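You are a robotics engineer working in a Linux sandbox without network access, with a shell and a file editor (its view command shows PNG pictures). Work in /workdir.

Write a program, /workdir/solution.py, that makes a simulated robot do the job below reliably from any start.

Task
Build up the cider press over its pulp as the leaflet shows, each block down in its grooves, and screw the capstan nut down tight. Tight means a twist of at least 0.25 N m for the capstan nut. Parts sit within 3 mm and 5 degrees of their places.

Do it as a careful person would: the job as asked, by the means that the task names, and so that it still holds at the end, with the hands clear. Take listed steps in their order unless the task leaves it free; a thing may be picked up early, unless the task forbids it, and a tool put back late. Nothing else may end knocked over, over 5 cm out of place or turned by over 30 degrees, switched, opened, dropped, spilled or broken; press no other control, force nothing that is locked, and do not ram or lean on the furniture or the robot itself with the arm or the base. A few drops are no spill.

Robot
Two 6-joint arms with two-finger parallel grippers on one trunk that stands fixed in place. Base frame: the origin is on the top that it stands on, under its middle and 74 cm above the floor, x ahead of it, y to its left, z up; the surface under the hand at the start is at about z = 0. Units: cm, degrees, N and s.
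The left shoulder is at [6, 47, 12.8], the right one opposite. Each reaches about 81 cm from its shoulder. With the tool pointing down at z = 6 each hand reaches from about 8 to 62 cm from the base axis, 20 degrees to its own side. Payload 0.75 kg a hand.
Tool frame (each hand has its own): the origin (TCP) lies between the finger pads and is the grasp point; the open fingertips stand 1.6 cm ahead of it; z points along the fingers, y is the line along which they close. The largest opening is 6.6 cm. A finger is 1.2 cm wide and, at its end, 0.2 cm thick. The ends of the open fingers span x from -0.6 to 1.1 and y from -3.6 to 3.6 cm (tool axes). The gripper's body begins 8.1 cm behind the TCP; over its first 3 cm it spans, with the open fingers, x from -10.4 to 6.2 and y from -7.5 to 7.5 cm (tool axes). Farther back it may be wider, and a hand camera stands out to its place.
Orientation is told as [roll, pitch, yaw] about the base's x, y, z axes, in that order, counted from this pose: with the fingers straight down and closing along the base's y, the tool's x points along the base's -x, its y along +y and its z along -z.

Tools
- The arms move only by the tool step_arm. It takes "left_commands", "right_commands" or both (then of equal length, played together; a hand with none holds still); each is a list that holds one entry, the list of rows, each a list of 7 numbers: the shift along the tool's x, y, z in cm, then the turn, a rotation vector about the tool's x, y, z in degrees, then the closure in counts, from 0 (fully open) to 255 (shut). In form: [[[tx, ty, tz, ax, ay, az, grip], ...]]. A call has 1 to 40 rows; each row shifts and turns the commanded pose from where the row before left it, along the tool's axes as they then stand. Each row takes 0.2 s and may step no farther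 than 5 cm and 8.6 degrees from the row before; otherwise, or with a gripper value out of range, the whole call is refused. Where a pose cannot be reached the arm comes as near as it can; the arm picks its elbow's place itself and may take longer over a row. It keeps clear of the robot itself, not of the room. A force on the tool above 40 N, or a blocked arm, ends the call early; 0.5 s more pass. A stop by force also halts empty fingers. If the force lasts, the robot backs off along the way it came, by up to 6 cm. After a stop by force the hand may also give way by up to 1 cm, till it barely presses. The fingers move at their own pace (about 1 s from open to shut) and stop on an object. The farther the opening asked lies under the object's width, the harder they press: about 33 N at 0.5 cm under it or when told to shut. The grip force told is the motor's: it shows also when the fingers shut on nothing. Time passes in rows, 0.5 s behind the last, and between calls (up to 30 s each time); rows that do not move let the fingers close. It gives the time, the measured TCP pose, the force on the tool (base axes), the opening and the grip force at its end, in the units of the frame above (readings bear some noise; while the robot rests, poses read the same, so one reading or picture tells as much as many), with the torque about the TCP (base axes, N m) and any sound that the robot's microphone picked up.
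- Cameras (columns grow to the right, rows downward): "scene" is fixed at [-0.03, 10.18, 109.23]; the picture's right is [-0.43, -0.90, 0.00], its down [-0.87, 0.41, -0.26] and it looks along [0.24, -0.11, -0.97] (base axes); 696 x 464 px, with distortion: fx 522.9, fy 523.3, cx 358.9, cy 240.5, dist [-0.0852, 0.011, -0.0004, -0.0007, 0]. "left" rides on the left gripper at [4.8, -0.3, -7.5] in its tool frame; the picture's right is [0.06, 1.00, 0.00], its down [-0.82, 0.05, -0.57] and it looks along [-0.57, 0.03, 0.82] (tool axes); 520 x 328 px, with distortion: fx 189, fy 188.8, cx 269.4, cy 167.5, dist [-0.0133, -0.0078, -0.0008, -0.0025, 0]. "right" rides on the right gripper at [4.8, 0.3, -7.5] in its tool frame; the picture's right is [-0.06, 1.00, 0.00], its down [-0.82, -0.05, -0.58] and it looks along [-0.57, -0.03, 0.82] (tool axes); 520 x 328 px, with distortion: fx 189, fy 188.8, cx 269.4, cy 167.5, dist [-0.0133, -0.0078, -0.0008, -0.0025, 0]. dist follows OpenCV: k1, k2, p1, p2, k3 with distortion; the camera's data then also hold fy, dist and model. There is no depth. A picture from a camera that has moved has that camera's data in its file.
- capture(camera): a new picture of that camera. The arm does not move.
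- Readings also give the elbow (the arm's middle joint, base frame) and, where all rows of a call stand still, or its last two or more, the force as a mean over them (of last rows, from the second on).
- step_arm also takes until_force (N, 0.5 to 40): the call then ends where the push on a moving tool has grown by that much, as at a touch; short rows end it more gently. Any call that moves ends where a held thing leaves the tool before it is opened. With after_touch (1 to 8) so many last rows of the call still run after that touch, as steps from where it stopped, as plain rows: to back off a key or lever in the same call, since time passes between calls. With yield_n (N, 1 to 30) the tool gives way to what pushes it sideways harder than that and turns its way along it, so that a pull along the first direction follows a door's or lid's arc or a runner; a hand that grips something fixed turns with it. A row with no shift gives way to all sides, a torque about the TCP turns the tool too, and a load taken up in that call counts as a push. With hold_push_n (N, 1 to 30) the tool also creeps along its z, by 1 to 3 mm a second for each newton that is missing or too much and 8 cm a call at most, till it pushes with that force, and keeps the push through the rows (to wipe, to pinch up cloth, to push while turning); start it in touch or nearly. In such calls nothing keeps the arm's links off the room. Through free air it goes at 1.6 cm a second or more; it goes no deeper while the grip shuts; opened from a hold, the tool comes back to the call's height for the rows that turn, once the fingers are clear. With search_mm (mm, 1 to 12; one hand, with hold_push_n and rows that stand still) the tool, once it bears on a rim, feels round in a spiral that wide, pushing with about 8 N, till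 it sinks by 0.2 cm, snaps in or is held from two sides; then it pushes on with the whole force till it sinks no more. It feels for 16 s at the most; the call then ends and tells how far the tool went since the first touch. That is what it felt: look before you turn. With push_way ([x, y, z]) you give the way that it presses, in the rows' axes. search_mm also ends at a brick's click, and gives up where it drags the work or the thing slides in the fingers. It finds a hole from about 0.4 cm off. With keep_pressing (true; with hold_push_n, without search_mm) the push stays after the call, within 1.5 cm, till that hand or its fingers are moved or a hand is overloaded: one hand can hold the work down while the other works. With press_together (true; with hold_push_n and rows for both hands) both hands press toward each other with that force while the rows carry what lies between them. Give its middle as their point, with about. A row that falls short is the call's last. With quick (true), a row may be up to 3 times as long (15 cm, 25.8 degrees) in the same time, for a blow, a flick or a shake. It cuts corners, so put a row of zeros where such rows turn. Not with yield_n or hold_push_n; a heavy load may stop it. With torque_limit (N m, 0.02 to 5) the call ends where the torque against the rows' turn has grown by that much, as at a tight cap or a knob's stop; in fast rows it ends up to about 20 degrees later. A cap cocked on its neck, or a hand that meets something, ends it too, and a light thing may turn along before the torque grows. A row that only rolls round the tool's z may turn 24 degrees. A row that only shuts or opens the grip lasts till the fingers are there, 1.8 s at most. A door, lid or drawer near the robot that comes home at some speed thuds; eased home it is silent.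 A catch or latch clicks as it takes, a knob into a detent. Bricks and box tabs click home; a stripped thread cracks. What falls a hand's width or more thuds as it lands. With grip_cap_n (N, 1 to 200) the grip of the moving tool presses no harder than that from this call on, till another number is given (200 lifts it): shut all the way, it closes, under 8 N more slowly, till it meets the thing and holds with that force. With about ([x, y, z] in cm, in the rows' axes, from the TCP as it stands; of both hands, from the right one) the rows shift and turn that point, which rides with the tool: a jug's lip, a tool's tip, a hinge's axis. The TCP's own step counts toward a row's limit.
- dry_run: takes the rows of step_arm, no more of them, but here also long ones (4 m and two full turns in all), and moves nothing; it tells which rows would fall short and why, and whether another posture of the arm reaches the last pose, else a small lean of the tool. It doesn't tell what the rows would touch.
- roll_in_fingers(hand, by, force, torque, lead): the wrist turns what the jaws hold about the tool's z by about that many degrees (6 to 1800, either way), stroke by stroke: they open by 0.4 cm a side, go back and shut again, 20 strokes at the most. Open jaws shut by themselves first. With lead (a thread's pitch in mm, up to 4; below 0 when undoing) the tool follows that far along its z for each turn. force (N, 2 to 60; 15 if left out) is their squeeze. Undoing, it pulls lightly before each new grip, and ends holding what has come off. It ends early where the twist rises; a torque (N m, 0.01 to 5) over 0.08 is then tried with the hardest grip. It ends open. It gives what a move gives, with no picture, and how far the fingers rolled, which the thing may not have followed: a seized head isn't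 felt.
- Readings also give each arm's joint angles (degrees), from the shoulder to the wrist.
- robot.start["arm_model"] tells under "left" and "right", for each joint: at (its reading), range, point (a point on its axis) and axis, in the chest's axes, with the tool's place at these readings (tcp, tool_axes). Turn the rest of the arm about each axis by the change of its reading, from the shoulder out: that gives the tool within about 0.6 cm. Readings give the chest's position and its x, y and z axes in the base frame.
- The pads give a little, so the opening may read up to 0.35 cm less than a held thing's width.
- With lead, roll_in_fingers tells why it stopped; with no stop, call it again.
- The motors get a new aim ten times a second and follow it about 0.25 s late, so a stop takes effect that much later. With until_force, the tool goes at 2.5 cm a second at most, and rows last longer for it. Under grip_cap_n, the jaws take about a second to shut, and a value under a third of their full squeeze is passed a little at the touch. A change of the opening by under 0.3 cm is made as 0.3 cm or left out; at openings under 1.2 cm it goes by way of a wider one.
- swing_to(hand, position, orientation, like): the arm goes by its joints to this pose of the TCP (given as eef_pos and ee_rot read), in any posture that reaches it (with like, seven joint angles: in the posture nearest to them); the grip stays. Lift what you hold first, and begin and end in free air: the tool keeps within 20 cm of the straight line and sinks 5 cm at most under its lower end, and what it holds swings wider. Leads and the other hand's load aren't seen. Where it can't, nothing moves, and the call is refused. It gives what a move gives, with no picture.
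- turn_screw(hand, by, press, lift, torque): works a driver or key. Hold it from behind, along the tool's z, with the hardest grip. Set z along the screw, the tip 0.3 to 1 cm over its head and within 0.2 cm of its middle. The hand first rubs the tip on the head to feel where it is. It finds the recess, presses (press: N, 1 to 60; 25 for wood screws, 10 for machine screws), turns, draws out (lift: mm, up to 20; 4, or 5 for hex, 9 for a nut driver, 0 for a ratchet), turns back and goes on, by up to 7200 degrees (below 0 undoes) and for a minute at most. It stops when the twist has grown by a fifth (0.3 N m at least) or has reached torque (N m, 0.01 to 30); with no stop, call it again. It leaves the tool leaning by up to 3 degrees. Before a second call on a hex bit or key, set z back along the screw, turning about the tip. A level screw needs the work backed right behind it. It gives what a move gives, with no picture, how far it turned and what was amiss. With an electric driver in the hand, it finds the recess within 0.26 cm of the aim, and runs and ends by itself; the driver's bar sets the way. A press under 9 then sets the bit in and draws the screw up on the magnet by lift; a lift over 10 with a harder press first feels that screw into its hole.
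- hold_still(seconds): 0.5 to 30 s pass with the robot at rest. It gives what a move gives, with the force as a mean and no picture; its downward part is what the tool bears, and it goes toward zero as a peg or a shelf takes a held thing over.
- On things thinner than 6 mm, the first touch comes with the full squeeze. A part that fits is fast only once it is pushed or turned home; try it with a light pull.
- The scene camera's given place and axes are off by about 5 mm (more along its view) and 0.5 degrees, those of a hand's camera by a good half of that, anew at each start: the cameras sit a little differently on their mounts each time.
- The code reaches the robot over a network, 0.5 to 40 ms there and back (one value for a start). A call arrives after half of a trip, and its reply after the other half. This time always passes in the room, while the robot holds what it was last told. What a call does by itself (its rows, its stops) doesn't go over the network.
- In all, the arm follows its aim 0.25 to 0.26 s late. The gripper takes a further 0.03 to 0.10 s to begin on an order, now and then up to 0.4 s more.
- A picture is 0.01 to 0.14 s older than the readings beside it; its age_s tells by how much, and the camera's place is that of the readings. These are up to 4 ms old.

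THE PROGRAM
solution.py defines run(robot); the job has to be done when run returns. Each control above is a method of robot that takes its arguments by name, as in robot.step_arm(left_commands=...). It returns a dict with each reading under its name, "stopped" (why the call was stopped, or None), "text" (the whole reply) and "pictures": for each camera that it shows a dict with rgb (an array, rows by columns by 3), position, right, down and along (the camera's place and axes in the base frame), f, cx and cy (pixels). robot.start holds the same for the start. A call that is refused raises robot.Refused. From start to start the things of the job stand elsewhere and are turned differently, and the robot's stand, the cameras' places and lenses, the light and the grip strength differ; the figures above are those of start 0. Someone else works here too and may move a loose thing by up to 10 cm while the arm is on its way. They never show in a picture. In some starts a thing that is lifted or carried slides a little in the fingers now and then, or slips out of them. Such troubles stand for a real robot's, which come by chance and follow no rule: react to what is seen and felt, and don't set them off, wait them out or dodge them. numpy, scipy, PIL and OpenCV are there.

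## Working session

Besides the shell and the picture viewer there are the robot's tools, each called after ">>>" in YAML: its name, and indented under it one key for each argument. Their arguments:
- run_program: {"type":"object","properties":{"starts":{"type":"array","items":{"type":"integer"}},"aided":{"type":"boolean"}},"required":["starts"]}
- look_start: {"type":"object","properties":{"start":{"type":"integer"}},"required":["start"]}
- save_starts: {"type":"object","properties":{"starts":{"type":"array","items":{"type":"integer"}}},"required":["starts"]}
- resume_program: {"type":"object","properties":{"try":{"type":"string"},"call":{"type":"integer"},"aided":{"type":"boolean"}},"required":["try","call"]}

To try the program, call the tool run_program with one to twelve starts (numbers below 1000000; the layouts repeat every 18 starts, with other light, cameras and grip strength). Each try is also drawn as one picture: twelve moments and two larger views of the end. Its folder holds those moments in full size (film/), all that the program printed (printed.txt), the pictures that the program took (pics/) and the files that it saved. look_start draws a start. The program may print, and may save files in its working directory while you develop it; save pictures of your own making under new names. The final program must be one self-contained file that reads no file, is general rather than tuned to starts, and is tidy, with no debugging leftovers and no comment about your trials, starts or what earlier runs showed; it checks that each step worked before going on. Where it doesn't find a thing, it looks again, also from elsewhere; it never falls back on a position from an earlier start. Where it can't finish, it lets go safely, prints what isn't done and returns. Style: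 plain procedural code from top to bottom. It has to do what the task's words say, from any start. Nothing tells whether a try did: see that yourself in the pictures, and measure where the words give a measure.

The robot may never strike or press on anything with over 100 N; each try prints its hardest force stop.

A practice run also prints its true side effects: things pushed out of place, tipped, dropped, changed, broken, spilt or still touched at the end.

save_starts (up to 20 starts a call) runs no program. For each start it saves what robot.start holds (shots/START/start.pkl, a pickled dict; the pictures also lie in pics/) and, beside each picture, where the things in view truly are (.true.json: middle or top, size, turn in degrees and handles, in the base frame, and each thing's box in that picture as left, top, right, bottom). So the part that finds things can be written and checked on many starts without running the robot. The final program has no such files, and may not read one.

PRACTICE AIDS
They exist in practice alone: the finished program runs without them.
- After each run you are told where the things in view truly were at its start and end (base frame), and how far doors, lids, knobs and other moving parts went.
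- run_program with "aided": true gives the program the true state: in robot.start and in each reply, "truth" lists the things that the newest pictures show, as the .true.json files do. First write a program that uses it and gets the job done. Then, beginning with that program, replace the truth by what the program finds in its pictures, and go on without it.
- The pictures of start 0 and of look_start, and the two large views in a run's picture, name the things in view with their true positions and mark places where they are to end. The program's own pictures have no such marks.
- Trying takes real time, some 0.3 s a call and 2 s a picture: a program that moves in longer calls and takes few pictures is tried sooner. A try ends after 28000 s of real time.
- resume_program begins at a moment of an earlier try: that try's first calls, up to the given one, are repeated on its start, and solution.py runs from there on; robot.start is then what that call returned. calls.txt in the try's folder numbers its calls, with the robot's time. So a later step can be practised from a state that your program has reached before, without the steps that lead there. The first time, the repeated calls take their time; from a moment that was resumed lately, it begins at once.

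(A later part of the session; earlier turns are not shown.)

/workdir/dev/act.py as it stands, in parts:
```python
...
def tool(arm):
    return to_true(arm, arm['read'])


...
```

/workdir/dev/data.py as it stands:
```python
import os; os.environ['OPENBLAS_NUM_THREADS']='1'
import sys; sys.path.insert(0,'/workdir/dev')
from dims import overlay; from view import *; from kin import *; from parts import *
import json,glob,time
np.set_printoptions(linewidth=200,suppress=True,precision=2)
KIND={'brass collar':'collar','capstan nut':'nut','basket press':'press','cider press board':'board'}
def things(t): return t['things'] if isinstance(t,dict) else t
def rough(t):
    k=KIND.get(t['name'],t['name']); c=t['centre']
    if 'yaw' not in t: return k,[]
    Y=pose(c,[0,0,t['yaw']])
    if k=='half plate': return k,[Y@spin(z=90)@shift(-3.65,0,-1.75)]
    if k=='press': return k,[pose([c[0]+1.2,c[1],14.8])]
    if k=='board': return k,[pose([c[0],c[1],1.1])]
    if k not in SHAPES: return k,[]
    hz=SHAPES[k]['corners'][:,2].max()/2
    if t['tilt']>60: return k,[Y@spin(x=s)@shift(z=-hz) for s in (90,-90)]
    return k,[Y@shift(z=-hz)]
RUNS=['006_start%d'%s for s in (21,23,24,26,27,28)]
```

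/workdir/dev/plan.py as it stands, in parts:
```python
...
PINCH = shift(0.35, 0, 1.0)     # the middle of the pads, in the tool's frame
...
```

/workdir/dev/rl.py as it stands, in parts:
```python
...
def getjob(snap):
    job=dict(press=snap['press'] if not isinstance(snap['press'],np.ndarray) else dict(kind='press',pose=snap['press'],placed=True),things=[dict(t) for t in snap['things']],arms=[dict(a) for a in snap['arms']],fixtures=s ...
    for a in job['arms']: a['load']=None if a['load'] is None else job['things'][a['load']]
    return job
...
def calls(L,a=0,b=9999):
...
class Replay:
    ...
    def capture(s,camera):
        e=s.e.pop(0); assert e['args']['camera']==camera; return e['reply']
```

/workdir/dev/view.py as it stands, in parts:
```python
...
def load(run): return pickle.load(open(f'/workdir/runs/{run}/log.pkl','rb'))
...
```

```bash
cd /workdir/dev; cat act.py
```

```text
from plan import *

# ---------------------------------------------------------------- moving the arms

DEAD_BAND = np.array([0.15, 0.85, 0.45, 0.2, 0.3, 0.22])    # degrees by which friction holds each joint back
TOO_LITTLE = np.array([0.05, 0.1, 0.1, 0.1, 0.1, 0.2])      # degrees that are not worth moving a joint for
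FOREARM = make_shape([box(-4, 4, -4, 4, -33, 3)], unseen=1)
SHUT = 255


class Trouble(Exception):
    """A step did not work out; the job takes stock and goes on from there."""


def make_arm(start, hand):
    arm = dict(read_links(start, hand), name=hand, drift=np.eye(4), sag=np.array([0, -0.45, 0, 0, 0, 0.0]),
               grip=0, load=None, aim=read_tool(start, hand), known=False)
    arm['mount'] = inv(arm['aim']) @ make_view(start['pictures'][hand])['read']
    return arm


def take_readings(job, reply):
    for arm in job['arms']:
        arm['read'] = read_tool(reply, arm['name'])
        arm['q'] = joints_for(arm, arm['read'])
        arm['opening'] = reply[arm['name'] + '_opening']
        arm['torque'] = np.array(reply[arm['name'] + '_ft_torque'])
        if arm['load']:
            arm['load']['pose'] = tool(arm) @ arm['hold']


def tool(arm):
    return to_true(arm, arm['read'])


def other(job, arm):
    return job['arms'][arm is job['arms'][0]]


def play(job, arm, rows, **options):
    """Runs rows; gives the reason if they were stopped."""
    for first in range(0, len(rows), 40):
        reply = job['robot'].step_arm(**{arm['name'] + '_commands': [rows[first:first + 40]]}, **options)
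        take_readings(job, reply)
        for row in rows[first:first + 40]:
            arm['aim'] = arm['aim'] @ pose(row[:3], row[3:6])
        if reply['stopped'] or gap(arm['aim'], arm['read'])[0] > 4:
            arm['aim'] = arm['read']
        if arm['load'] and arm['opening'] < arm['grasp']['width'] - 0.7:
            raise Trouble(f"the {arm['load']['kind']} slipped out of the {arm['name']} hand")
        if reply['stopped']:
            return reply['stopped']
    return None


def drive(job, arm, path, free=True):
    """Goes through joint angles, aiming each joint ahead by what friction and weight hold it back."""
    aims, last, side = [arm['aim']], arm['q'], np.zeros(6)
    for q in path:
        moving = np.abs(q - last) > TOO_LITTLE
        side, last = np.where(moving, np.sign(q - last), side), np.where(moving, q, last)
        aims += straight(aims[-1], tool_at(arm, q + arm['sag'] + side * DEAD_BAND), 4.8, 8.4)
    stopped = play(job, arm, rows_between(aims + aims[-1:], arm['grip']))
    if stopped:
        raise Trouble(f"the {arm['name']} arm was stopped: {stopped}")
    if free:
        arm['sag'] = np.clip(arm['sag'] + 0.45 * (path[-1] - arm['q']), -2, 2)


def glide(job, arm, *poses, pace=1.0, free=True):
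    """Takes the tool along straight lines through true poses."""
    marks = [tool(arm)]
    for X in poses:
        marks += straight(marks[-1], X, pace, 5.0)
    path = [joints(arm, X) for X in marks[1:]]
    if min(map(leeway, path)) < min(-4, leeway(arm['q']) - 1):
        raise Trouble(f"the {arm['name']} arm cannot reach there")
    drive(job, arm, path, free)


def joint_effects(arm, frame):
    """How a frame that rides with the tool moves for one degree of each joint, in its own axes."""
    now = tool_at(arm, arm['q']) @ frame
    return np.array([six(inv(now) @ tool_at(arm, arm['q'] + step) @ frame) for step in np.eye(6)]).T


def line_up(job, arm, frame, P, within, free=True):
    """Brings a frame that rides with the tool to P, within so much along and about its axes.

    Small misses are made up with the shoulder and the wrist alone, since those slip in the finest steps.
    """
    within, light = np.array(within), [1, 3, 4, 5]
    for _ in range(9):
        miss = six(inv(tool(arm) @ frame) @ P) / within
        if np.abs(miss).max() < 1:
            break
        effects = joint_effects(arm, frame)[:, light] / within[:, None]
        step = np.zeros(6)
        step[light] = np.linalg.lstsq(effects, miss, rcond=None)[0]
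        if np.abs(effects @ step[light] - miss).max() > 0.8 or np.abs(step).max() > 2.5:
            glide(job, arm, P @ inv(frame), pace=0.8, free=free)
        else:
            step[1] *= abs(miss[2]) > 0.7
            drive(job, arm, [arm['q'] + step], free)


def heave(job, arm, by):
    """Raises or lowers the tool with the shoulder alone, which leaves it lined up."""
    step = np.array([0, 1.0, 0, 0, 0, 0])
    step *= by / ((tool_at(arm, arm['q'] + step) - tool_at(arm, arm['q'])) @ PINCH)[2, 3]
    count = int(np.ceil(abs(by) / 0.4))
    drive(job, arm, [arm['q'] + step * k / count for k in range(1, count + 1)], free=False)


def counts_for(opening):
    return int(np.clip(round(SHUT * (1 - opening / 6.6)), 0, SHUT))


def set_grip(job, arm, opening):
    """Opens the fingers that far, or shuts them where the opening is 0."""
    arm['grip'] = counts_for(opening)
    play(job, arm, [[0.0] * 6 + [arm['grip']]])


def obstacles_for(job, *without):
    return job['fixtures'] + [(SHAPES[thing['kind']], thing['pose']) for thing in job['things']
                              if not any(thing is one for one in without)]


def arm_solids(arm, q, opening):
    return [(gripper_shape(opening), to_true(arm, tool_at(arm, q))), (FOREARM, forearm_frame(arm, q))]


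def travel(job, arm, X):
    """Takes the tool to a true pose by a way round everything."""
    points, spare = gripper_skin(arm['opening'] if arm['load'] else max(arm['opening'], 6.6 * (1 - arm['grip'] / SHUT)))
    if arm['load']:
        carried = apply(arm['hold'], skin(SHAPES[arm['load']['kind']]['solids'], 0.9))
        points, spare = np.vstack([points, carried]), np.r_[spare, np.zeros(len(carried))]
    partner = other(job, arm)
    obstacles = obstacles_for(job, arm['load']) + arm_solids(partner, partner['q'], partner['opening'])
    way = find_way(arm, arm['q'], joints(arm, X), (points, spare), obstacles, job['dice'])
    if way is None:
        raise Trouble(f"the {arm['name']} arm finds no free way")
    drive(job, arm, joint_line(arm, way, 3.0 if arm['load'] else 4.0, 7.5))


# ---------------------------------------------------------------- looking with the hands' cameras


def look(job, arm):
    view = make_view(job['robot'].capture(camera=arm['name'])['pictures'][arm['name']])
    arm['mount'] = inv(arm['read']) @ view['read']
    return dict(view, camera=arm['name'], pose=tool(arm) @ arm['mount'])


def screens_in(job, view, thing):
    """What may hide a thing's edges from a camera: (shape, pose in its frame, margin)."""
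    screens = [(gripper_shape(arm['opening'] + 0.2, arm['name'] != view['camera']), tool(arm), 0.2) for arm in job['arms']]
    screens += [(SHAPES[one['kind']], one['pose'], -0.02 if one['placed'] else 0.05)
                for one in [job['press']] + job['things'] if one is not thing]
    return [(shape, inv(view['pose']) @ T, margin) for shape, T, margin in screens]


def sighting(job, view, thing, slack, twists=None):
    """A thing's pose in a camera's frame, the share of its edges that showed, their number and the information."""
    case = view, SHAPES[thing['kind']], inv(view['pose']) @ thing['pose'], np.array(slack), screens_in(job, view, thing)
    return fit(*case, spans=(3, 2, 2)) if twists is None else locate(*case, twists)


def sight(job, view, thing, slack, twists=((0, 0, 0),), least=0.4):
    """Measures a thing's pose anew in one picture; tells whether it showed."""
    T, share = sighting(job, view, thing, slack, twists)[:2]
    if share > least:
        thing['pose'] = view['pose'] @ T
    return share > least


def trusted(T, info):
    """The information of a sighting, less what errors common to all its edges take away."""
    away = T[:3, :3].T @ T[:3, 3]
    floor = np.diag([0.015, 0.015, 0.015, 0.12, 0.12, 0.12]) ** 2
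    floor[:3, :3] += np.outer(away, away) * 0.004 ** 2
    return np.linalg.solve(np.eye(6) + info @ floor, info)


def survey(job, arms, loose=None, rough=False):
    """Looks at the press with the hands' cameras; learns their drifts and where the parts on and over it are.

    loose is a part that is held or was just let go. Gives the greatest share of its edges that a picture showed.
    """
    views = [look(job, arm) for arm in arms]
    things = [job['press']] + [thing for thing in job['things'] if thing['placed'] and thing is not loose] + [loose] * bool(loose)
    poses = [view['pose'] for view in views] + [thing['pose'] for thing in things]
    spread = [np.array([1, 1, 1, 3, 3, 3]) * (1.5 if not arm['known'] else 0.6 if rough else 0.25) for arm in arms]
    slacks = spread + [[1e-3] * 6] + [[0.5, 0.5, 0.5, 4, 4, 4] if thing is loose else [0.08, 0.08, 0.02, 0.15, 0.15, 0.6]
                                      for thing in things[1:]]
    corners = [(x, y, z) for x in (-3, 3) for y in (-3, 3) for z in (-3, 3)]
    holder = next((arm for arm in arms if loose and arm['load'] is loose), None)
    for searching in (True, False):
        sightings, shares = [], np.zeros((len(views), len(things)))
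        for i, (arm, view) in enumerate(zip(arms, views)):
            for k, thing in enumerate(things):
                if searching and k and thing is not loose:
                    continue
                slack = spread[i] if k == 0 else slacks[len(views) + k] if searching else [0.2, 0.2, 0.2, 1.5, 1.5, 1.5]
                twists = None if not searching else corners if k == 0 and not arm['known'] else [(0, 0, 0)]
                T, shares[i, k], count, info = sighting(job, view, thing, slack, twists)
                if shares[i, k] > 0.33 and count > (150 if searching and k == 0 else 20):
                    sightings.append((i, len(views) + k, T, trusted(T, info)))
        if holder:
            sightings.append((arms.index(holder), len(poses) - 1, inv(holder['mount']) @ holder['hold'], np.diag(1 / np.square(slacks[-1]))))
        best = reconcile(poses, slacks, sightings)
        for thing, T in zip(things[1:], best[len(views) + 1:]):
            thing['pose'] = T
        for arm, view, T in zip(arms, views, best):
            view['pose'], true = T, T @ inv(arm['mount'])
            arm['drift'] = true @ inv(arm['read'])
            arm['drift'][:3, 3] = true[:3, 3] - arm['read'][:3, 3]
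    if shares[:, 0].max() < 0.33:
        raise Trouble('the press does not show')
    for arm, share in zip(arms, shares[:, 0]):
        arm['known'] |= share > 0.33
    if holder:
        holder['hold'] = inv(tool(holder)) @ loose['pose']
    return shares[:, -1].max()


def watch_poses(job, arm):
    """Where a hand can look at the top of the press from its own side, and how far from it."""
    side = np.sign(arm['shoulder'][1])
    for away in (23, 26, 29, 33):
        for around in (65, 80, 95, 110, 125):
            for height in (28, 38):
                line = job['press']['pose'] @ shift(z=2.5) @ spin(z=(around - 180) * side) @ spin(y=height - 90)
                yield line @ shift(z=away) @ spin(y=20) @ TOOL_DOWN @ shift(*-arm['mount'][:3, 3]), away


def take_post(job, arm, work=(), part=None):
    """Sends a free hand to watch the press, clear of the other's tool poses and with the part (kind, pose) in view."""
    partner = other(job, arm)
    postures = [partner['q']] + [joints(partner, X) for X in work]
    obstacles = obstacles_for(job) + [solid for q in postures for solid in arm_solids(partner, q, 5)]
    choices = []
    for X, away in watch_poses(job, arm):
        q, eye = joints(arm, X), (X @ arm['mount'])[:3, 3]
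        if leeway(q) > 0 and arm_room(arm, q, gripper_skin(6.6), obstacles) > 1.8:
            cost = away / 10 + 0.3 * (gap(tool(arm), X)[0] > 1.5)
            if part:
                points = apply(inv(work[-1]) @ part[1], SHAPES[part[0]]['points'][::5])
                cost += 3 * hidden_by(gripper_shape(2), apply(inv(work[-1]), eye), points, 0.3).mean()
                cost += abs(unit(eye - part[1][:3, 3]) @ unit((work[-1] @ partner['mount'] - part[1])[:3, 3]))
            choices.append((cost, X))
    if not choices:
        raise Trouble(f"the {arm['name']} hand has no room to watch the press")
    X = min(choices, key=lambda choice: choice[0])[1]
    if gap(tool(arm), X)[0] > 1.5:
        arm['grip'] = 0
        travel(job, arm, X)
        survey(job, [arm], rough=True)


# ---------------------------------------------------------------- picking up and putting in place


def pick(job, arm, thing, grasp):
    """Takes a thing up from over it, looking at it twice on the way."""
    for by, slack, twists in ((2.5, (1, 1, 0.7, 4, 4, 6), [(0, 0, a) for a in (-6, 0, 6)]),
                              (0.0, (0.3, 0.3, 0.3, 2, 2, 2), [(0, 0, 0)])):
        if not sight(job, look(job, arm), thing, slack, twists):
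            raise Trouble(f"the {thing['kind']} is not where it was")
        within = np.array([0.15, 0.15, 0.2, 1.5, 2, 1.5]) * (1 + by / 2)
        line_up(job, arm, PINCH, backed_off(thing['pose'] @ grasp['tool'], by) @ PINCH, within)
    set_grip(job, arm, 0)
    if abs(arm['opening'] - grasp['width'] + 0.15) > 0.4:
        raise Trouble(f"the fingers shut to {arm['opening']} cm on the {thing['kind']}")
    site = inv(tool(arm)) @ thing['pose'] @ grasp['site']
    square = np.degrees(np.cross(site[:3, 1], (0, np.sign(site[1, 1]), 0)))
    arm['hold'] = pose(site[:3, 3] * (1, 0, 1), square) @ shift(*-site[:3, 3]) @ site @ inv(grasp['site'])
    arm['load'], arm['grasp'], thing['placed'] = thing, grasp, False
    glide(job, arm, shift(z=1.5) @ tool(arm), shift(z=5) @ tool(arm))
    if sight(job, look(job, arm), thing, (0.35, 0.25, 0.35, 2.5, 3.5, 2.5), least=0.3):
        arm['hold'] = inv(tool(arm)) @ thing['pose']


def placed(job, kind):
    return [thing for thing in job['things'] if thing['placed'] and thing['kind'] == kind]


UNDER = {'long block': 'half plate', 'dark block': 'long block', 'thrust bar': 'dark block'}


def seat(job, kind, side):
    """Where a part belongs, given how the parts under it lie."""
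    level = job['press']['pose'] @ shift(z=LEVEL[kind])
    if kind not in UNDER:
        return level @ spin(z=90 - 90 * side)
    outward = {'long block': (0, side, 0), 'dark block': (side, 0, 0), 'thrust bar': (0, 0, 0)}[kind]
    ends = []
    for under in placed(job, UNDER[kind]):
        T = inv(level) @ under['pose']
        slot = GROOVE * np.round(outward @ T[:3, :3]) + (2.8 * (kind == 'long block'), 0, 0)
        ends.append(apply(T, slot) * (1, 1, 0))
    along = unit(ends[0] - ends[1])
    middle = (ends[0] - along * (ends[0] @ along)) * (kind != 'thrust bar')
    return level @ pose(middle, (0, 0, heading(along)))


def goals_for(job, kind, side):
    """The ways down into a part's place: its pose over the press, then pairs of poses before and after it enters."""
    top = SPINDLE_TOP - LEVEL[kind]
    heights = {'half plate': [3.5, 1.6, 0], 'long block': [3.5, 1.0, 0], 'dark block': [2.7, 1.05, 0],
               'thrust bar': [top + 1.8, top + 0.5, top - 0.8, 1.05, 0],
               'collar': [top + 1.8, top + 0.5, top - 0.7, 0.9, 0.25], 'nut': [top + 1.8, top + 0.5, top - 0.2]}[kind]
    outward = [1.2 * (kind == 'half plate')] + [0] * 4
    turns = {'half plate': [0], 'collar': range(0, 360, 30), 'nut': range(0, 360, 15)}.get(kind, [0, 180])
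    S = seat(job, kind, side)
    return [[S @ spin(z=a) @ shift(x, 0, z) for x, z in zip(outward, heights)] for a in turns]


# how closely a part is lined up over its place, along and about its own axes
WITHIN = {'half plate': (0.08, 0.06, 0.25, 1.3, 1.3, 0.5), 'long block': (0.08, 0.05, 0.22, 1.5, 1.2, 0.4),
          'dark block': (0.08, 0.05, 0.22, 1.5, 1.2, 0.5), 'thrust bar': (0.07, 0.07, 0.25, 1.5, 1.5, 0.6),
          'collar': (0.06, 0.06, 0.25, 2, 2, 8), 'nut': (0.06, 0.06, 0.25, 1.2, 1.2, 8)}


def misfit(thing, P):
    """How far a part lies beside P, and how far its highest corner stands over its place there."""
    T, corners = inv(P) @ thing['pose'], SHAPES[thing['kind']]['corners']
    return np.abs(T[:2, 3]).max(), (apply(T, corners) - corners)[:, 2].max()


def insert(job, arm, side, goal):
    """Brings the load over its place, lines it up by sight and lowers it, trying again where it lands on an edge."""
    thing, both = arm['load'], [arm, other(job, arm)]
    kind = thing['kind']
    travel(job, arm, goal[0] @ inv(arm['hold']))
    survey(job, both, thing, rough=True)
    for stage in range(1, len(goal), 2):
        threaded = stage > 1
        within = WITHIN[kind] + np.array([0.15, 0.15, 0, 0, 0, 0]) * threaded
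        for attempt in range(9):
            goal = min(goals_for(job, kind, side), key=lambda one: gap(one[-1], goal[-1])[1])
            line_up(job, arm, arm['hold'], goal[stage], within, not threaded)
            if attempt == 0:
                survey(job, both, thing)
                line_up(job, arm, arm['hold'], goal[stage], within, not threaded)
            heave(job, arm, (goal[stage + 1] - thing['pose'])[2, 3] - 0.15)
            survey(job, both, thing)
            beside, over = misfit(thing, goal[stage + 1])
            print('   ', kind, stage, attempt, 'beside %.2f over %.2f' % (beside, over))
            if over < 0.3 and beside < 0.18:
                break
            heave(job, arm, max(0.5, (goal[stage] - thing['pose'])[2, 3]))
        else:
            raise Trouble(f'the {kind} does not go in')
    return goal[-1]


def let_go(job, arm):
    """Opens the fingers round the load and draws them back."""
    arm['load'] = None
    set_grip(job, arm, arm['grasp']['width'] + 1.3)
    glide(job, arm, backed_off(tool(arm), 4.5))
```

```bash
cd /workdir/dev; cat harness.py x2.py build.py rl.py
```

```text
import pickle, time, traceback
LOG=[]
def rough_pose(t):
    k={'brass collar':'collar','capstan nut':'nut','basket press':'press','cider press board':'board'}.get(t['name'],t['name'])
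    if 'yaw' not in t: return k,None
    c=t['centre']; Y=pose(c,[0,0,t['yaw']])
    if k=='half plate': return k,Y@spin(z=90)@shift(-3.65,0,-1.75)
    if k=='press': return k,pose([c[0]+1.2,c[1],14.8])
    if k not in LEVEL: return k,None
    hz=SHAPES[k]['high'][2]/2
    return k,(Y@spin(x=90) if t['tilt']>60 else Y)@shift(z=-hz)
def tlist(t): return [] if t is None else t['things'] if isinstance(t,dict) else t
def snapshot(job):
    return dict(press=job['press'] and dict(job['press']),fixtures=job['fixtures'],things=[dict(t) for t in job['things']],arms=[{k:(v if k!='load' else (None if v is None else ([t is v for t in job['things']]+[True]).index(True))) for k,v in a.items()} for a in job['arms']])
class Spy:
    def __init__(s,robot): s.r=robot; s.start=robot.start; s.Refused=robot.Refused; s.n=0; s.job=None; s.truth=[]; s.t=0
    def __getattr__(s,name):
        def call(**k):
            r=getattr(s.r,name)(**k); s.n+=1
            if r.get('truth') is not None and name=='capture': s.truth=tlist(r['truth'])
            s.t=r.get('t',s.t)
            st=[f.name for f in traceback.extract_stack()[:-1]]; st=st[len(st)-st[::-1].index('run'):] if 'run' in st else st
            LOG.append(dict(n=s.n,call=name,args=k,stack=st,reply=r,job=snapshot(s.job) if s.job else None))
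            return r
        return call
def true_job(robot):
    job={'robot':robot,'arms':[make_arm(robot.start,h) for h in HANDS],'dice':np.random.default_rng(0),'things':[],'fixtures':[],'press':None}
    robot.job=job; take_readings(job,robot.start)
    T={(t['name'],tuple(t['centre'])):t for t in tlist(robot.start['truth'])}
    P=[rough_pose(t)[1] for t in T.values() if t['name']=='basket press'][0]; job['press']=dict(kind='press',pose=P,placed=True)
    job['fixtures']=[(PRESS_HULL,P),(SHAPES['board'],shift(z=-RIM)@P)]+[(LEAFLET,pose([*t['centre'][:2],0],[0,0,t['yaw']+90])@shift(-9.65)) for t in T.values() if 'leaflet' in t['name']]
    job['things']=[dict(kind=rough_pose(t)[0],pose=rough_pose(t)[1],placed=False) for t in T.values() if rough_pose(t)[0] in LEVEL]
    return job
def true_of(robot,thing):
    return min([t for t in robot.truth if rough_pose(t)[0]==thing['kind']],key=lambda t:np.linalg.norm(rough_pose(t)[1][:3,3]-thing['pose'][:3,3]),default=None)
def run(robot):
    robot=Spy(robot); job=true_job(robot)
    try:
        L,R=job['arms']
        travel(job,L,shift(0,12,0)@tool(L))
        for a in (R,L): take_post(job,a)
        for kind in list(LEVEL)[:5]:
            for side,thing in zip((1,-1),[t for t in job['things'] if t['kind']==kind]):
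                for again in range(2):
                    arm,grasp,goal,c=best_move(job['arms'],kind,thing['pose'],goals_for(job,kind,side),obstacles_for(job,thing))
                    arm['grip']=counts_for(wide(grasp)); X=thing['pose']@grasp['tool']
                    if gap(tool(other(job,arm)),X)[0]<25: take_post(job,other(job,arm),[backed_off(X,7),X])
                    travel(job,arm,backed_off(X,7))
                    take_post(job,other(job,arm),[X]+[P@grasp['tool'] for P in (goal[0],goal[-1])],(kind,goal[-1]))
                    try: pick(job,arm,thing,grasp); break
                    except Trouble as e:
                        print(e); robot.capture(camera='scene'); thing['pose']=rough_pose(true_of(robot,thing))[1]
                n=robot.n
                S=insert(job,arm,side,goal); let_go(job,arm); survey(job,[arm,other(job,arm)],thing)
                P=inv(job['press']['pose'])@thing['pose']; t=true_of(robot,thing)
                print(n,'t%.0f'%robot.t,kind,side,P[:3,3].round(2),'%.1f %.1f'%(heading(P[:3,0]),angle(P[:3,2],UP)),'true',t and ((rough_pose(t)[1]-job['press']['pose'])[:3,3].round(2).tolist(),t['yaw'],t['tilt']))
                thing['placed']=True; thing['pose']=job['press']['pose']@pose([*P[:2,3],LEVEL[kind]],[0,0,heading(P[:3,0])])
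    except Exception: print(traceback.format_exc()[-400:])
    robot.hold_still(seconds=0.5)
    pickle.dump(LOG,open('log.pkl','wb'))
import sys,re
out=[]
for f in sys.argv[1:]:
    s=open(f'/workdir/dev/{f}.py').read()
    s=re.sub(r'^from (geo|kin|parts|see|plan|act|job) import \*\n','',s,flags=re.M)
    out.append(s.strip('\n')+'\n')
open('/workdir/solution.py','w').write('\n\n'.join(out))
from data import *
from act import *
import act
def rough_pose(t):
    k,W=rough(t); return k,(W[0] if W else None)
def getjob(snap):
    job=dict(press=snap['press'] if not isinstance(snap['press'],np.ndarray) else dict(kind='press',pose=snap['press'],placed=True),things=[dict(t) for t in snap['things']],arms=[dict(a) for a in snap['arms']],fixtures=snap.get('fixtures',[]))
    for a in job['arms']: a['load']=None if a['load'] is None else job['things'][a['load']]
    return job
def getview(e,job):
    cam=e['args']['camera']; v=make_view(e['reply']['pictures'][cam]); arm=None; v['camera']=cam
    if cam!='scene':
        arm=job['arms'][HANDS.index(cam)]; arm['mount']=inv(arm['read'])@v['read']; v['pose']=tool(arm)@arm['mount']
    else: v['pose']=v['read']
    return v,arm
def draw(job,v,s=2,box_=None,gamma=0.8,press=True):
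    h,w=v['rgb'].shape[:2]; b=box_ or (0,0,w,h); im=None
    im=overlay(v,SHAPES['press'],inv(v['pose'])@(job['press']['pose'] if press else shift(z=900)),screens_in(job,v,job['press']),s=s,box_=b,gamma=gamma,col=(0,255,255))
    for t in job['things']: im=overlay(v,SHAPES[t['kind']],inv(v['pose'])@t['pose'],screens_in(job,v,t),s=s,box_=b,im=im,col=(0,255,0))
    return im
def calls(L,a=0,b=9999):
    for e in L:
        if a<=e['n']<=b:
            r=e['reply']; x=''
            if e['call']=='step_arm':
                h=[k for k in e['args'] if 'commands' in k][0].split('_')[0]
                x=f"{h[0]} rows{len(e['args'][h+'_commands'][0])} p{r[h+'_eef_pos']} F{r[h+'_contact_force']} op{r[h+'_opening']} {r['stopped'] or ''}"
            elif e['call']=='capture': x=e['args']['camera']
            print(e['n'],r.get('t',''),'/'.join(e['stack'][:3]),x)

class Replay:
    def __init__(s,entries): s.e=list(entries)
    def capture(s,camera):
        e=s.e.pop(0); assert e['args']['camera']==camera; return e['reply']
```

```bash
cd /workdir/dev; cat data.py view.py dims.py t9.py t13.py t21.py; ls ../runs/012_start0 ../runs/012_start4 ../shots/0 ../shots/0/pics
```

```text
import os; os.environ['OPENBLAS_NUM_THREADS']='1'
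import sys; sys.path.insert(0,'/workdir/dev')
from dims import overlay; from view import *; from kin import *; from parts import *
import json,glob,time
np.set_printoptions(linewidth=200,suppress=True,precision=2)
KIND={'brass collar':'collar','capstan nut':'nut','basket press':'press','cider press board':'board'}
def things(t): return t['things'] if isinstance(t,dict) else t
def rough(t):
    k=KIND.get(t['name'],t['name']); c=t['centre']
    if 'yaw' not in t: return k,[]
    Y=pose(c,[0,0,t['yaw']])
    if k=='half plate': return k,[Y@spin(z=90)@shift(-3.65,0,-1.75)]
    if k=='press': return k,[pose([c[0]+1.2,c[1],14.8])]
    if k=='board': return k,[pose([c[0],c[1],1.1])]
    if k not in SHAPES: return k,[]
    hz=SHAPES[k]['corners'][:,2].max()/2
    if t['tilt']>60: return k,[Y@spin(x=s)@shift(z=-hz) for s in (90,-90)]
    return k,[Y@shift(z=-hz)]
RUNS=['006_start%d'%s for s in (21,23,24,26,27,28)]
import pickle,cv2,numpy as np,sys
def load(run): return pickle.load(open(f'/workdir/runs/{run}/log.pkl','rb'))
def montage(ims,cols,path='/workdir/v/a.png'):
    h=max(i.shape[0] for i in ims); w=max(i.shape[1] for i in ims)
    ims=[np.pad(i,((0,h-i.shape[0]),(0,w-i.shape[1]),(0,0))) for i in ims]
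    while len(ims)%cols: ims.append(ims[0]*0)
    cv2.imwrite(path,np.vstack([np.hstack(ims[i:i+cols]) for i in range(0,len(ims),cols)])[:,:,::-1])
def crop(rgb,x0,y0,x1,y1,s,gamma=1.0,label=None):
    im=cv2.resize(np.ascontiguousarray(rgb[y0:y1,x0:x1]),None,fx=s,fy=s,interpolation=cv2.INTER_CUBIC)
    im=(255*(im/255.)**gamma).astype(np.uint8)
    if label is not None: cv2.putText(im,str(label),(4,18),0,0.6,(255,255,0),2)
    return im
from geo import *
def long_(d):
    L,W,H=5.2,1.0,2.6; f=H-d['dep']
    return make_shape([box(-L,L,-W,W,0,f),box(-L,-d['b'],-W,W,f,H),box(-d['a'],d['a'],-W,W,f,H),box(d['b'],L,-W,W,f,H)])
def dark_(d):
    L,W,H=4.8,1.0,2.6; f=H-d['dep']
    return make_shape([box(-L,L,-W,W,0,f),box(-L,-d['a'],-W,W,f,H),box(d['a'],L,-W,W,f,H)])
def bar_(d): return make_shape([box(-4.6,4.6,-1.4,1.4,0,d['h'])],bore=(d['r'],[d['h']]))
def collar_(d): return make_shape([disc(1.6,0,d['h'],step=10)],bore=(d['r'],[d['h']]))
def nut_(d):
    return make_shape([disc(d['R'],0,d['h']),box(-2.9,2.9,-d['w'],d['w'],d['z0'],d['z1']),box(-d['w'],d['w'],-2.9,2.9,d['z0'],d['z1'])],bore=(d['r'],[d['h']]),spacing=0.15)
def strip(R,x0,y0,y1):
    y1=min(y1,np.sqrt(R*R-x0*x0)); y0=max(y0,-np.sqrt(R*R-x0*x0))
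    return np.vstack([arc(R,np.degrees(np.arcsin(y0/R)),np.degrees(np.arcsin(y1/R)),4),[[x0,y0],[x0,y1]]])
def plate_(d):
    R=7.05;t=d['t'];u=t+d['dep']
    return make_shape([prism(strip(R,d['x0'],-9,9),0,t),prism(strip(R,d['x0'],-9,-d['b']),t,u),prism(strip(R,d['x0'],d['b'],9),t,u),prism(strip(R,d['x1'],-d['a'],d['a']),t,u),disc(d['kr'],u,3.5,x=d['kx'])],bore=(d['r'],[t]),spacing=0.25)
def press_(d):
    # origin: axis at stave top
    S=[apply(spin(z=15*k+d['ph']),box(d['ri'],d['ro'],-d['w'],d['w'],-8,0)) for k in range(24)]
    S+=[np.vstack([disc(d['rs'],d['pulp'],d['top']-0.3),disc(d['rs']-0.2,d['top']-0.3,d['top'])])]
    S+=[box(-d['ft'],d['ft'],d['fi'],d['ri'],d['pulp'],d['fz']),box(-d['ft'],d['ft'],-d['ri'],-d['fi'],d['pulp'],d['fz'])]
    S+=[disc(d['hr'],d['h0'],d['h1'],step=6),disc(d['ri']+0.05,-8,d['pulp'],step=7.5),disc(9.8,d['tray']-1,d['tray'],step=6)]
    return make_shape(S,spacing=0.3)
def overlay(view,shape,T,screens=(),s=3,box_=None,gamma=0.8,col=(0,255,0),im=None):
    pts,px,n=seen_edges(view,shape,T,screens)
    if box_ is None:
        lo=np.maximum(px.min(0)-12,0).astype(int) if len(px) else np.array([0,0]); hi=(px.max(0)+12).astype(int) if len(px) else np.array([520,328]); box_=(*lo,*hi)
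    x0,y0,x1,y1=box_
    if im is None:
        im=cv2.resize(view['rgb'][y0:y1,x0:x1],None,fx=s,fy=s,interpolation=cv2.INTER_CUBIC).clip(0,255)
        im=(255*(im/255)**gamma).astype(np.uint8)
    for p in px: cv2.circle(im,tuple(((p-(x0,y0)+0.5)*s*16-8).astype(int)),14,col,-1,cv2.LINE_AA,4)
    return im
from data import *
def surface(shape,n=300):
    rng=np.random.default_rng(0); lo,hi=shape['corners'].min(0),shape['corners'].max(0)
    p=rng.uniform(lo,hi,(20000,3)); d=depth_in(shape,p); return p[(d<0)&(d>-0.35)&(depth_in(shape,p+[0,0,.36])>0)&(depth_in(shape,p*[1.1,1.2,1])<0)][:n]
def feat(c): c=np.log(np.asarray(c)+6); return np.stack([c.mean(-1),c[...,0]-c[...,2],c[...,1]-(c[...,0]+c[...,2])/2],-1)
rows={}; labels=[]
rng=np.random.default_rng(0)
for run in RUNS:
    L=load(run); T=things(L[0]['truth']); B=[rough(t)[1][0] for t in T if t['name']=='cider press board'][0]
    for i,l in enumerate(L):
        if l['tag'] in('start','finger','other','press'): continue
        v=make_view(l['pic']); C=inv(v['read'])
        g=apply(B,np.array([[x,y,0] for x in np.arange(-13,14,1.) for y in np.arange(-38,39,1.) if np.hypot(x,y)>12])); P=apply(C,g); px=project(v,P); ok=in_picture(v,px)&(P[:,2]>3)
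        if l['hand']!='scene': ok&=px[:,1]<125
        f=feat(read_at(v['rgb'],px[ok][None])[0]); f=f[f[:,0]>3.8]
        if len(f)<10: print('no board',run,i); continue
        ref=np.median(f[f[:,1]<np.percentile(f[:,1],60)],0); rows.setdefault('ref',[]).append(ref)
        g=apply(B,np.array([[x,y,-1.1] for x in np.arange(-24,19,1.) for y in np.arange(-38,39,1.) if abs(x)>16.5])); P=apply(C,g); px=project(v,P); ok=in_picture(v,px)&(P[:,2]>3)
        if l['hand']!='scene': ok&=px[:,1]<125
        if ok.sum()>40: rows.setdefault('table',[]).append(np.median(feat(read_at(v['rgb'],px[ok][None])[0]),0)-ref)
        for t in ([l['thing']] if l['hand']!='scene' else things(l['truth'])):
            k,Ws=rough(t)
            if k in('press','board') or not Ws: continue
            best=max((fit(v,SHAPES[k],C@pose(rng.normal(0,.6,3))@W@spin(*rng.normal(0,4,3)),[1,1,1,12,12,5],prior=C@W,spans=(8,5,3,2,2) if l['hand']!='scene' else (4,3,2)) for W in Ws for n in range(12)),key=lambda r:r[1])
            labels.append((run,i,k,best[0],best[1]))
            px=project(v,apply(best[0],surface(SHAPES[k]))); px=px[in_picture(v,px)]
            rows.setdefault(k+('S' if l['hand']=='scene' else 'H'),[]).append(np.r_[np.median(feat(read_at(v['rgb'],px[None])[0]),0)-ref,best[1]])
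for k in sorted(rows): r=np.array(rows[k]); print(k.ljust(12),len(r),'p5',np.percentile(r,5,0),'med',np.median(r,0),'p95',np.percentile(r,95,0))
pickle.dump(labels,open('labels.pkl','wb'))
from data import *
from plan import *
def nominal(kind,side):
    z=LEVEL[kind]
    if kind=='half plate': return [[spin(z=90-90*side)@shift(x,0,z+h) for x,h in((1.2,3.5),(0,1.7),(0,0))]]
    if kind=='long block': return [[shift(0,side*GROOVE,z+h)@spin(z=a) for h in(3.5,0)] for a in(0,180)]
    if kind=='dark block': return [[shift(side*GROOVE,0,z+h)@spin(z=a) for h in(2.5,0)] for a in(90,270)]
    if kind=='thrust bar': return [[shift(z=h)@spin(z=a) for h in(SPINDLE_TOP+1.5,z)] for a in(0,180)]
    if kind=='collar': return [[shift(z=h)@spin(z=a) for h in(SPINDLE_TOP+1.5,z+.4)] for a in range(0,360,20)]
    return [[shift(z=h)@spin(z=a) for h in(SPINDLE_TOP+1.5,SPINDLE_TOP)] for a in range(0,360,15)]
def world(n):
    s=pickle.load(open(f'/workdir/shots/{n}/start.pkl','rb'))
    arms=[dict(read_links(s,h),name=h,drift=np.eye(4)) for h in HANDS]
    T={}
    for c in('scene','left','right'):
        for t in things(json.load(open(f'/workdir/shots/{n}/pics/000_{c}.true.json'))): T[t['name'],tuple(t['centre'])]=t
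    return arms,list(T.values())
if __name__=='__main__':
  for n in map(int,sys.argv[1:]):
    arms,T=world(n); P=[(rough(t)[0],rough(t)[1][0],t) for t in T if rough(t)[1]]
    press=[p[1] for p in P if p[0]=='press'][0]
    fix=[(PRESS_HULL,press),(SHAPES['board'],shift(z=-RIM)@press)]+[(LEAFLET,pose([*t['centre'][:2],0],[0,0,t['yaw']+90])@shift(-9.65)) for t in T if 'leaflet' in t['name']]
    P=[list(p) for p in P if p[0] in LEVEL]; print('layout',n,len(P))
    for kind in LEVEL:
        for side,p in zip((1,-1),[p for p in P if p[0]==kind]):
            t0=time.time(); goals=[[press@G for G in g] for g in nominal(kind,side)]
            r=best_move(arms,kind,p[1],goals,fix+[(SHAPES[o[0]],o[1]) for o in P if o is not p])
            if r is None: print('  ',kind,side,'NONE tilt',p[2]['tilt'],p[1][:3,3]); p[1]=goals[0][-1]; continue
            arm,g,goal,c=r; X=goal[-1]@g['tool']; pin=(g['tool']@PINCH)[:3,3]
            print('  ',kind,side,arm['name'][0],'c%.1f'%c,'pin',pin.round(1),'z',X[:3,2].round(1),'xz %.1f'%X[2,0],'q',joints(arm,X).astype(int),'%.1fs'%(time.time()-t0)); p[1]=goal[-1]
from rl import *
L=load('009_start0')
for i in [i for i,e in enumerate(L) if 'after' in e][:12:2]:
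    job=getjob(L[i]['job']); job['robot']=Replay(L[i:i+2])
    for a in job['arms']: a['known']=True
    A,B=job['arms']; th=A['load']
    if th: A['hold']=A['hold']@shift(z=-.28); th['pose']=tool(A)@A['hold']
    for t in job['things']: t['pose']=t['pose']@shift(z=-.28*t['placed'])
    t0=time.time(); sh=survey(job,[A,B],th,rough=True)
    if th is None: continue
    t=min([rough_pose(t)[1] for t in things(L[i+1]['reply']['truth']) if t['name']=='half plate'],key=lambda T:gap(T,th['pose'])[0])
    print(L[i]['n'],'%.2f %.1fs'%(sh,time.time()-t0),th['pose'][:3,3],(th['pose']-t)[:3,3],six(inv(t)@th['pose'])[3:])
# planner with posts
job=getjob(L[-1]['job']); P=job['press']['pose']; job['fixtures']=[(PRESS_HULL,P),(SHAPES['board'],shift(z=-RIM)@P)]; job['dice']=np.random.default_rng(0)
for t in job['things'][:2]: t['pose'][2,3]=14.8-1.08
def fake_drive(job,arm,path,free=True): arm['q']=path[-1]; arm['read']=tool_at(arm,path[-1]); print('   way',arm['name'],len(path))
act.drive=fake_drive; act.survey=lambda *a,**k:0
for kind in list(LEVEL)[1:]:
    for side,thing in zip((1,-1),[t for t in job['things'] if t['kind']==kind]):
        t0=time.time(); arm,grasp,goal,c=best_move(job['arms'],kind,thing['pose'],goals_for(job,kind,side),obstacles_for(job,thing)); X=thing['pose']@grasp['tool']; t1=time.time()
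        arm['opening']=wide(grasp); arm['grip']=counts_for(wide(grasp)); travel(job,arm,backed_off(X,7)); o=other(job,arm)
        take_post(job,o,[X]+[P@grasp['tool'] for P in (goal[0],goal[-1])],(kind,goal[-1]))
        fake_drive(job,arm,[joints(arm,shift(z=5)@X)]); arm['load']=thing; arm['hold']=inv(grasp['tool']); arm['opening']=grasp['width']; travel(job,arm,goal[0]@grasp['tool']); arm['load']=None
        thing['pose']=goal[-1]; thing['placed']=True; Y=goal[-1]@grasp['tool']; fake_drive(job,arm,[joints(arm,backed_off(Y,4.5))])
        print(kind,side,'c%.1f'%c,(Y@PINCH-P)[:3,3],Y[:3,2],'cam',(Y@arm['mount']-P)[:3,3],'watch',(tool(o)@o['mount']-P)[:3,3],'%.1f %.1f'%(t1-t0,time.time()-t1))
../runs/012_start0:
calls.txt
film
film.png
log.pkl
pics
printed.txt
solution.py

../runs/012_start4:
calls.txt
film
film.png
log.pkl
pics
printed.txt
solution.py

../shots/0:
pics
start.pkl

../shots/0/pics:
000_left.json
000_left.png
000_left.true.json
000_right.json
000_right.png
000_right.true.json
000_scene.json
000_scene.png
000_scene.true.json
```

```bash
cd /workdir/dev; export OPENBLAS_NUM_THREADS=1; cat ../runs/012_start4/printed.txt; python3 -c "
from rl import *
import pickle
L=pickle.load(open('../runs/012_start4/log.pkl','rb'))
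prev={}
for e in L:
    if e['call']=='capture' and e['reply'].get('truth') is not None:
        T=e['reply']['truth']; T=T['things'] if isinstance(T,dict) else T
        s=sorted([(round(t['centre'][1],2),round(t['centre'][0],2),round(t['centre'][2],2),t.get('yaw'),t.get('tilt')) for t in T if t['name']=='long block' and t['centre'][2]>14])
        if len(s)==2 and s!=prev:
            print(e['n'],'/'.join(e['stack']),s); prev=s
"
```

```text
    half plate 1 0 beside 0.10 over 0.25
15 t67 half plate 1 [ 0.15 -0.09 -1.16] -0.4 0.5 true ([0.15, -0.1, -1.05], -90.0, 0)
    half plate 1 0 beside 0.16 over 0.36
    half plate 1 1 beside 0.16 over 0.16
42 t123 half plate -1 [ 0.09 -0.24 -1.16] -179.8 0.3 true ([0.05, -0.3, -1.05], 90.0, 0)
    long block 1 0 beside 0.04 over 0.11
73 t173 long block 1 [-0.    3.16  0.15] -179.6 0.2 true ([0.0, 3.1, 0.2], -180.0, 0)
    long block 1 0 beside 0.05 over -0.03
97 t214 long block -1 [ 0.12 -3.46  0.13] 0.7 0.5 true ([0.1, -3.4, 0.2], 1.0, 0)
    dark block 1 0 beside 0.02 over 0.12
125 t254 dark block 1 [3.84 0.14 2.18] -88.2 0.6 true ([3.9, 0.1, 2.2], -88.0, 0)
the dark block is not where it was
    dark block 1 0 beside 0.08 over 0.55
    dark block 1 1 beside 0.12 over 0.55
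    dark block 1 2 beside 0.12 over 0.54
    dark block 1 3 beside 0.10 over 0.53
    dark block 1 4 beside 0.14 over 0.54
    dark block 1 5 beside 0.19 over 0.54
    dark block 1 6 beside 0.23 over 0.54
    dark block 1 7 beside 0.18 over 0.55
    dark block 1 8 beside 0.16 over 0.55
Traceback (most recent call last):
  File "solution.py", line 1031, in run
    S=insert(job,arm,side,goal); let_go(job,arm); survey(job,[arm,other(job,arm)],thing)
  File "solution.py", line 965, in insert
    raise Trouble(f'the {kind} does not go in')
<run_path>.Trouble: the dark block does not go in

99 insert/survey/look [(-2.9, 34.1, 19.8, 1.0, 0), (3.6, 34.0, 16.3, -180.0, 0)]
107 insert/survey/look [(-3.0, 34.1, 17.3, 1.0, 0), (3.6, 34.0, 16.3, -180.0, 0)]
110 insert/survey/look [(-2.9, 34.1, 16.3, 1.0, 1), (3.6, 34.0, 16.3, -180.0, 0)]
114 survey/look [(-2.9, 34.1, 16.3, 1.0, 0), (3.6, 34.0, 16.3, -180.0, 0)]
135 insert/survey/look [(-2.9, 34.1, 16.3, 1.0, 1), (3.6, 34.0, 16.3, -180.0, 0)]
139 survey/look [(-3.0, 34.7, 16.3, 1.0, 0), (3.6, 34.4, 16.3, -179.0, 0)]
170 insert/survey/look [(-2.9, 34.7, 16.3, 1.0, 0), (3.6, 34.4, 16.3, -179.0, 0)]
181 insert/survey/look [(-2.9, 34.8, 16.3, 1.0, 0), (3.7, 34.4, 16.3, -179.0, 0)]
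186 insert/survey/look [(-2.9, 34.8, 16.3, 0.0, 0), (3.7, 34.4, 16.3, -180.0, 0)]
191 insert/survey/look [(-2.9, 34.8, 16.3, 0.0, 0), (3.7, 34.5, 16.3, -180.0, 0)]
207 insert/survey/look [(-2.9, 34.8, 16.3, 0.0, 0), (3.7, 34.5, 16.3, 180.0, 0)]
```

```bash
cd /workdir/dev; export OPENBLAS_NUM_THREADS=1; python3 -c "
from rl import *
import pickle
L=pickle.load(open('../runs/012_start4/log.pkl','rb'))
calls(L,125,140)
for e in L[124:140]:
    j=getjob(e['job'])
    for a in j['arms']:
        if e['call']=='step_arm' and a['name']+'_commands' in e['args']:
            print(e['n'],a['name'],'tool z',tool(a)[:3,2],'y',tool(a)[:3,1],'pinch',(tool(a)@PINCH)[:3,3],'aim-read',(a['aim']-a['read'])[:3,3],'grip',e['args'][a['name']+'_commands'][0][-1][-1])
print(L[135]['reply']['text'] if 'text' in L[135]['reply'] else '')
print(L[136]['reply']['text'])
"
```

```text
125  pick/look right
126 240.0 insert/travel/drive r rows17 p[37.54, -2.08, 21.92] F[-10.2, -12.7, -5.0] op1.89 
127  insert/survey/look right
128  insert/survey/look left
129 243.4 insert/line_up/glide r rows3 p[37.32, -2.54, 20.16] F[13.4, 16.2, 4.3] op1.89 
130 244.3 insert/line_up/drive r rows2 p[37.24, -2.46, 20.24] F[4.0, 6.3, -3.2] op1.89 
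131 245.2 insert/line_up/drive r rows2 p[37.22, -2.47, 20.43] F[6.0, 6.3, -2.8] op1.89 
132  insert/survey/look right
133  insert/survey/look left
134 248.3 insert/heave/drive r rows4 p[37.29, -2.37, 19.53] F[-9.9, -11.4, -1.3] op1.89 
135  insert/survey/look right
136  insert/survey/look left
137 251.9 let_go/set_grip/play r rows1 p[37.26, -2.22, 19.58] F[4.9, 6.1, 3.7] op3.28 
138 253.7 let_go/glide/drive r rows6 p[37.34, -3.28, 24.08] F[1.5, 2.6, -5.2] op3.29 
139  survey/look right
140  survey/look left
126 right tool z [-0.36  0.04 -0.93] y [0.1  0.99 0.  ] pinch [ 27.36 -27.     7.68] aim-read [ 0.21 -0.06  0.61] grip 255
129 right tool z [ 0.01  0.37 -0.93] y [ 1.   -0.    0.01] pinch [37.54 -1.28 21.17] aim-read [ 0.14  0.11 -0.03] grip 255
130 right tool z [-0.    0.4  -0.92] y [ 1. -0. -0.] pinch [37.31 -1.71 19.43] aim-read [-0.04 -0.28  1.15] grip 255
131 right tool z [-0.    0.4  -0.92] y [ 1.   -0.   -0.01] pinch [37.23 -1.63 19.52] aim-read [-0.02 -0.16  1.48] grip 255
134 right tool z [-0.    0.4  -0.92] y [ 1. -0. -0.] pinch [37.14 -1.64 19.71] aim-read [-0.03 -0.26  1.34] grip 255
137 right tool z [-0.01  0.39 -0.92] y [ 1.    0.   -0.01] pinch [37.22 -1.57 18.77] aim-read [ 0.14 -0.08 -0.48] grip 128
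138 right tool z [-0.01  0.39 -0.92] y [ 1.    0.   -0.01] pinch [37.2  -1.42 18.83] aim-read [ 0.17 -0.23 -0.53] grip 128
taken
t: 251.9
left_eef_pos: [29.79, 11.28, 25.22]
left_ee_rot: [5.0, -42.8, -74.5]
left_contact_force: [2.4, -2.8, 0.2]
left_mean force: [2.84, -2.53, -0.08]
left_ft_torque: [0.01, 0.09, -0.04]
left_opening: 6.59
left_grasp_force: 0.1
left_joint angles: [51.4, -11.5, 0.0, 108.3, 16.0, 42.4, -29.0]
left_elbow: [5.89, 47.1, 43.4]
right_eef_pos: [37.26, -2.22, 19.58]
right_ee_rot: [-1.7, 24.2, -90.6]
right_contact_force: [4.9, 6.1, 3.7]
right_mean force: [5.12, 5.52, 4.8]
right_ft_torque: [-0.21, 0.15, 0.09]
right_opening: 3.28
right_grasp_force: 0.0
right_joint angles: [49.0, 25.9, 0.0, 63.1, 17.5, 73.9, 136.9]
right_elbow: [18.12, -33.11, 37.19]
right joints allow a turn about the tool's z of: [30.0, -310.0]
chest position: [-0.0, 0.02, 12.8]
chest axes: [[1.0, 0.0, 0.0], [0.0, 1.0, 0.0], [0.0, 0.0, 1.0]]
```

```bash
cd /workdir; sed -n 134,140p runs/012_start4/calls.txt | cut -c1-200; cat > dev/x4.py <<'EOF'
import numpy as np
def show(robot,tag):
    T=robot.capture(camera='left')['truth']; T=T['things'] if isinstance(T,dict) else T
    print(tag,[(t['name'][0],t['centre'][0],t['centre'][1],t['centre'][2]) for t in T if 'block' in t['name'] and t['centre'][2]>14])
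def run(robot):
    show(robot,'before')
    r=robot.step_arm(right_commands=[[[0,0,0,0,0,0,128]]]); print(r['right_eef_pos'],r['right_opening'])
    show(robot,'opened')
EOF
cp dev/x4.py solution.py
```

```text
134 248.3 s step_arm
135 248.3 s capture
136 248.4 s capture
137 251.9 s step_arm
138 253.7 s step_arm
139 253.7 s capture
140 253.7 s capture
```

>>> resume_program:
  try: "012_start4"
  call: 136
  aided: true

```text
start 4: the program ran to its end; ended at 250 s after 3 calls; force stops 0; side effects: juicing upper0 is still touched; juicing lower1 is still touched; picture: runs/013_start4/film.png
truly, at the start (base frame, cm): half plate middle [18.9, 22.5, 2.9], turned 8.0 degrees; half plate middle [39.2, 22.0, 2.9], turned -90.0 degrees; long block middle [25.2, -20.9, 2.4], turned 148.0 degrees; long block middle [43.0, -28.0, 2.4], turned -84.0 degrees; dark block middle [25.3, -27.2, 2.4], turned -6.0 degrees; dark block middle [43.4, -13.4, 2.4], turned -24.0 degrees; thrust bar middle [31.0, 35.0, 2.7], turned 0.0 degrees; brass collar middle [38.0, -30.5, 2.4], turned -90.0 degrees; capstan nut middle [26.4, -36.9, 2.3], turned -156.0 degrees; basket press middle [32.8, 0.5, 11.9], turned -90.0 degrees; cider press board middle [34.0, 0.5, 1.3], turned -90.0 degrees; cider press leaflet middle [63.2, -2.0, 13.3], turned -97.0 degrees
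truly, at the end (base frame, cm): half plate middle [37.8, 0.4, 15.5], turned -90.0 degrees; half plate middle [30.4, 0.3, 15.5], turned 90.0 degrees; long block middle [34.4, 3.6, 16.3], turned -179.0 degrees; long block middle [34.7, -2.9, 16.3], turned 1.0 degrees; dark block middle [37.8, 0.7, 18.3], turned -88.0 degrees; dark block middle [43.4, -13.4, 2.4], turned -24.0 degrees; brass collar middle [38.0, -30.5, 2.4], turned -90.0 degrees; capstan nut middle [26.4, -36.9, 2.3], turned -156.0 degrees; basket press middle [32.8, 0.5, 11.9], turned -90.0 degrees; cider press board middle [34.0, 0.5, 1.3], turned -90.0 degrees; cider press leaflet middle [63.2, -2.0, 13.3], turned -97.0 degrees
before [('l', 34.0, 3.6, 16.3), ('l', 34.1, -2.9, 16.3), ('d', 37.3, 0.6, 18.3)]
[37.23, -2.2, 19.57] 3.28
opened [('l', 34.4, 3.6, 16.3), ('l', 34.7, -2.9, 16.3), ('d', 37.8, 0.7, 18.3)]
```

```bash
cd /workdir; cat > dev/x4.py <<'EOF'
import numpy as np
def show(robot,tag):
    T=robot.capture(camera='left')['truth']; T=T['things'] if isinstance(T,dict) else T
    print(tag,[(t['name'][0],t['centre'][0],t['centre'][1]) for t in T if 'block' in t['name'] and t['centre'][2]>14])
def go(robot,g,n=1,**k):
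    r=robot.step_arm(right_commands=[[[0,0,0,0,0,0,g]]*n],**k); print(g,k,r['t'],r['right_eef_pos'],r['right_opening'],r['right_grasp_force'],r['right_contact_force'])
    show(robot,'  ')
def run(robot):
    go(robot,255)
    go(robot,255,grip_cap_n=12)
    go(robot,255,grip_cap_n=3)
    go(robot,168)
    go(robot,150)
    go(robot,128)
EOF
cp dev/x4.py solution.py
```

```text
(no output)
```

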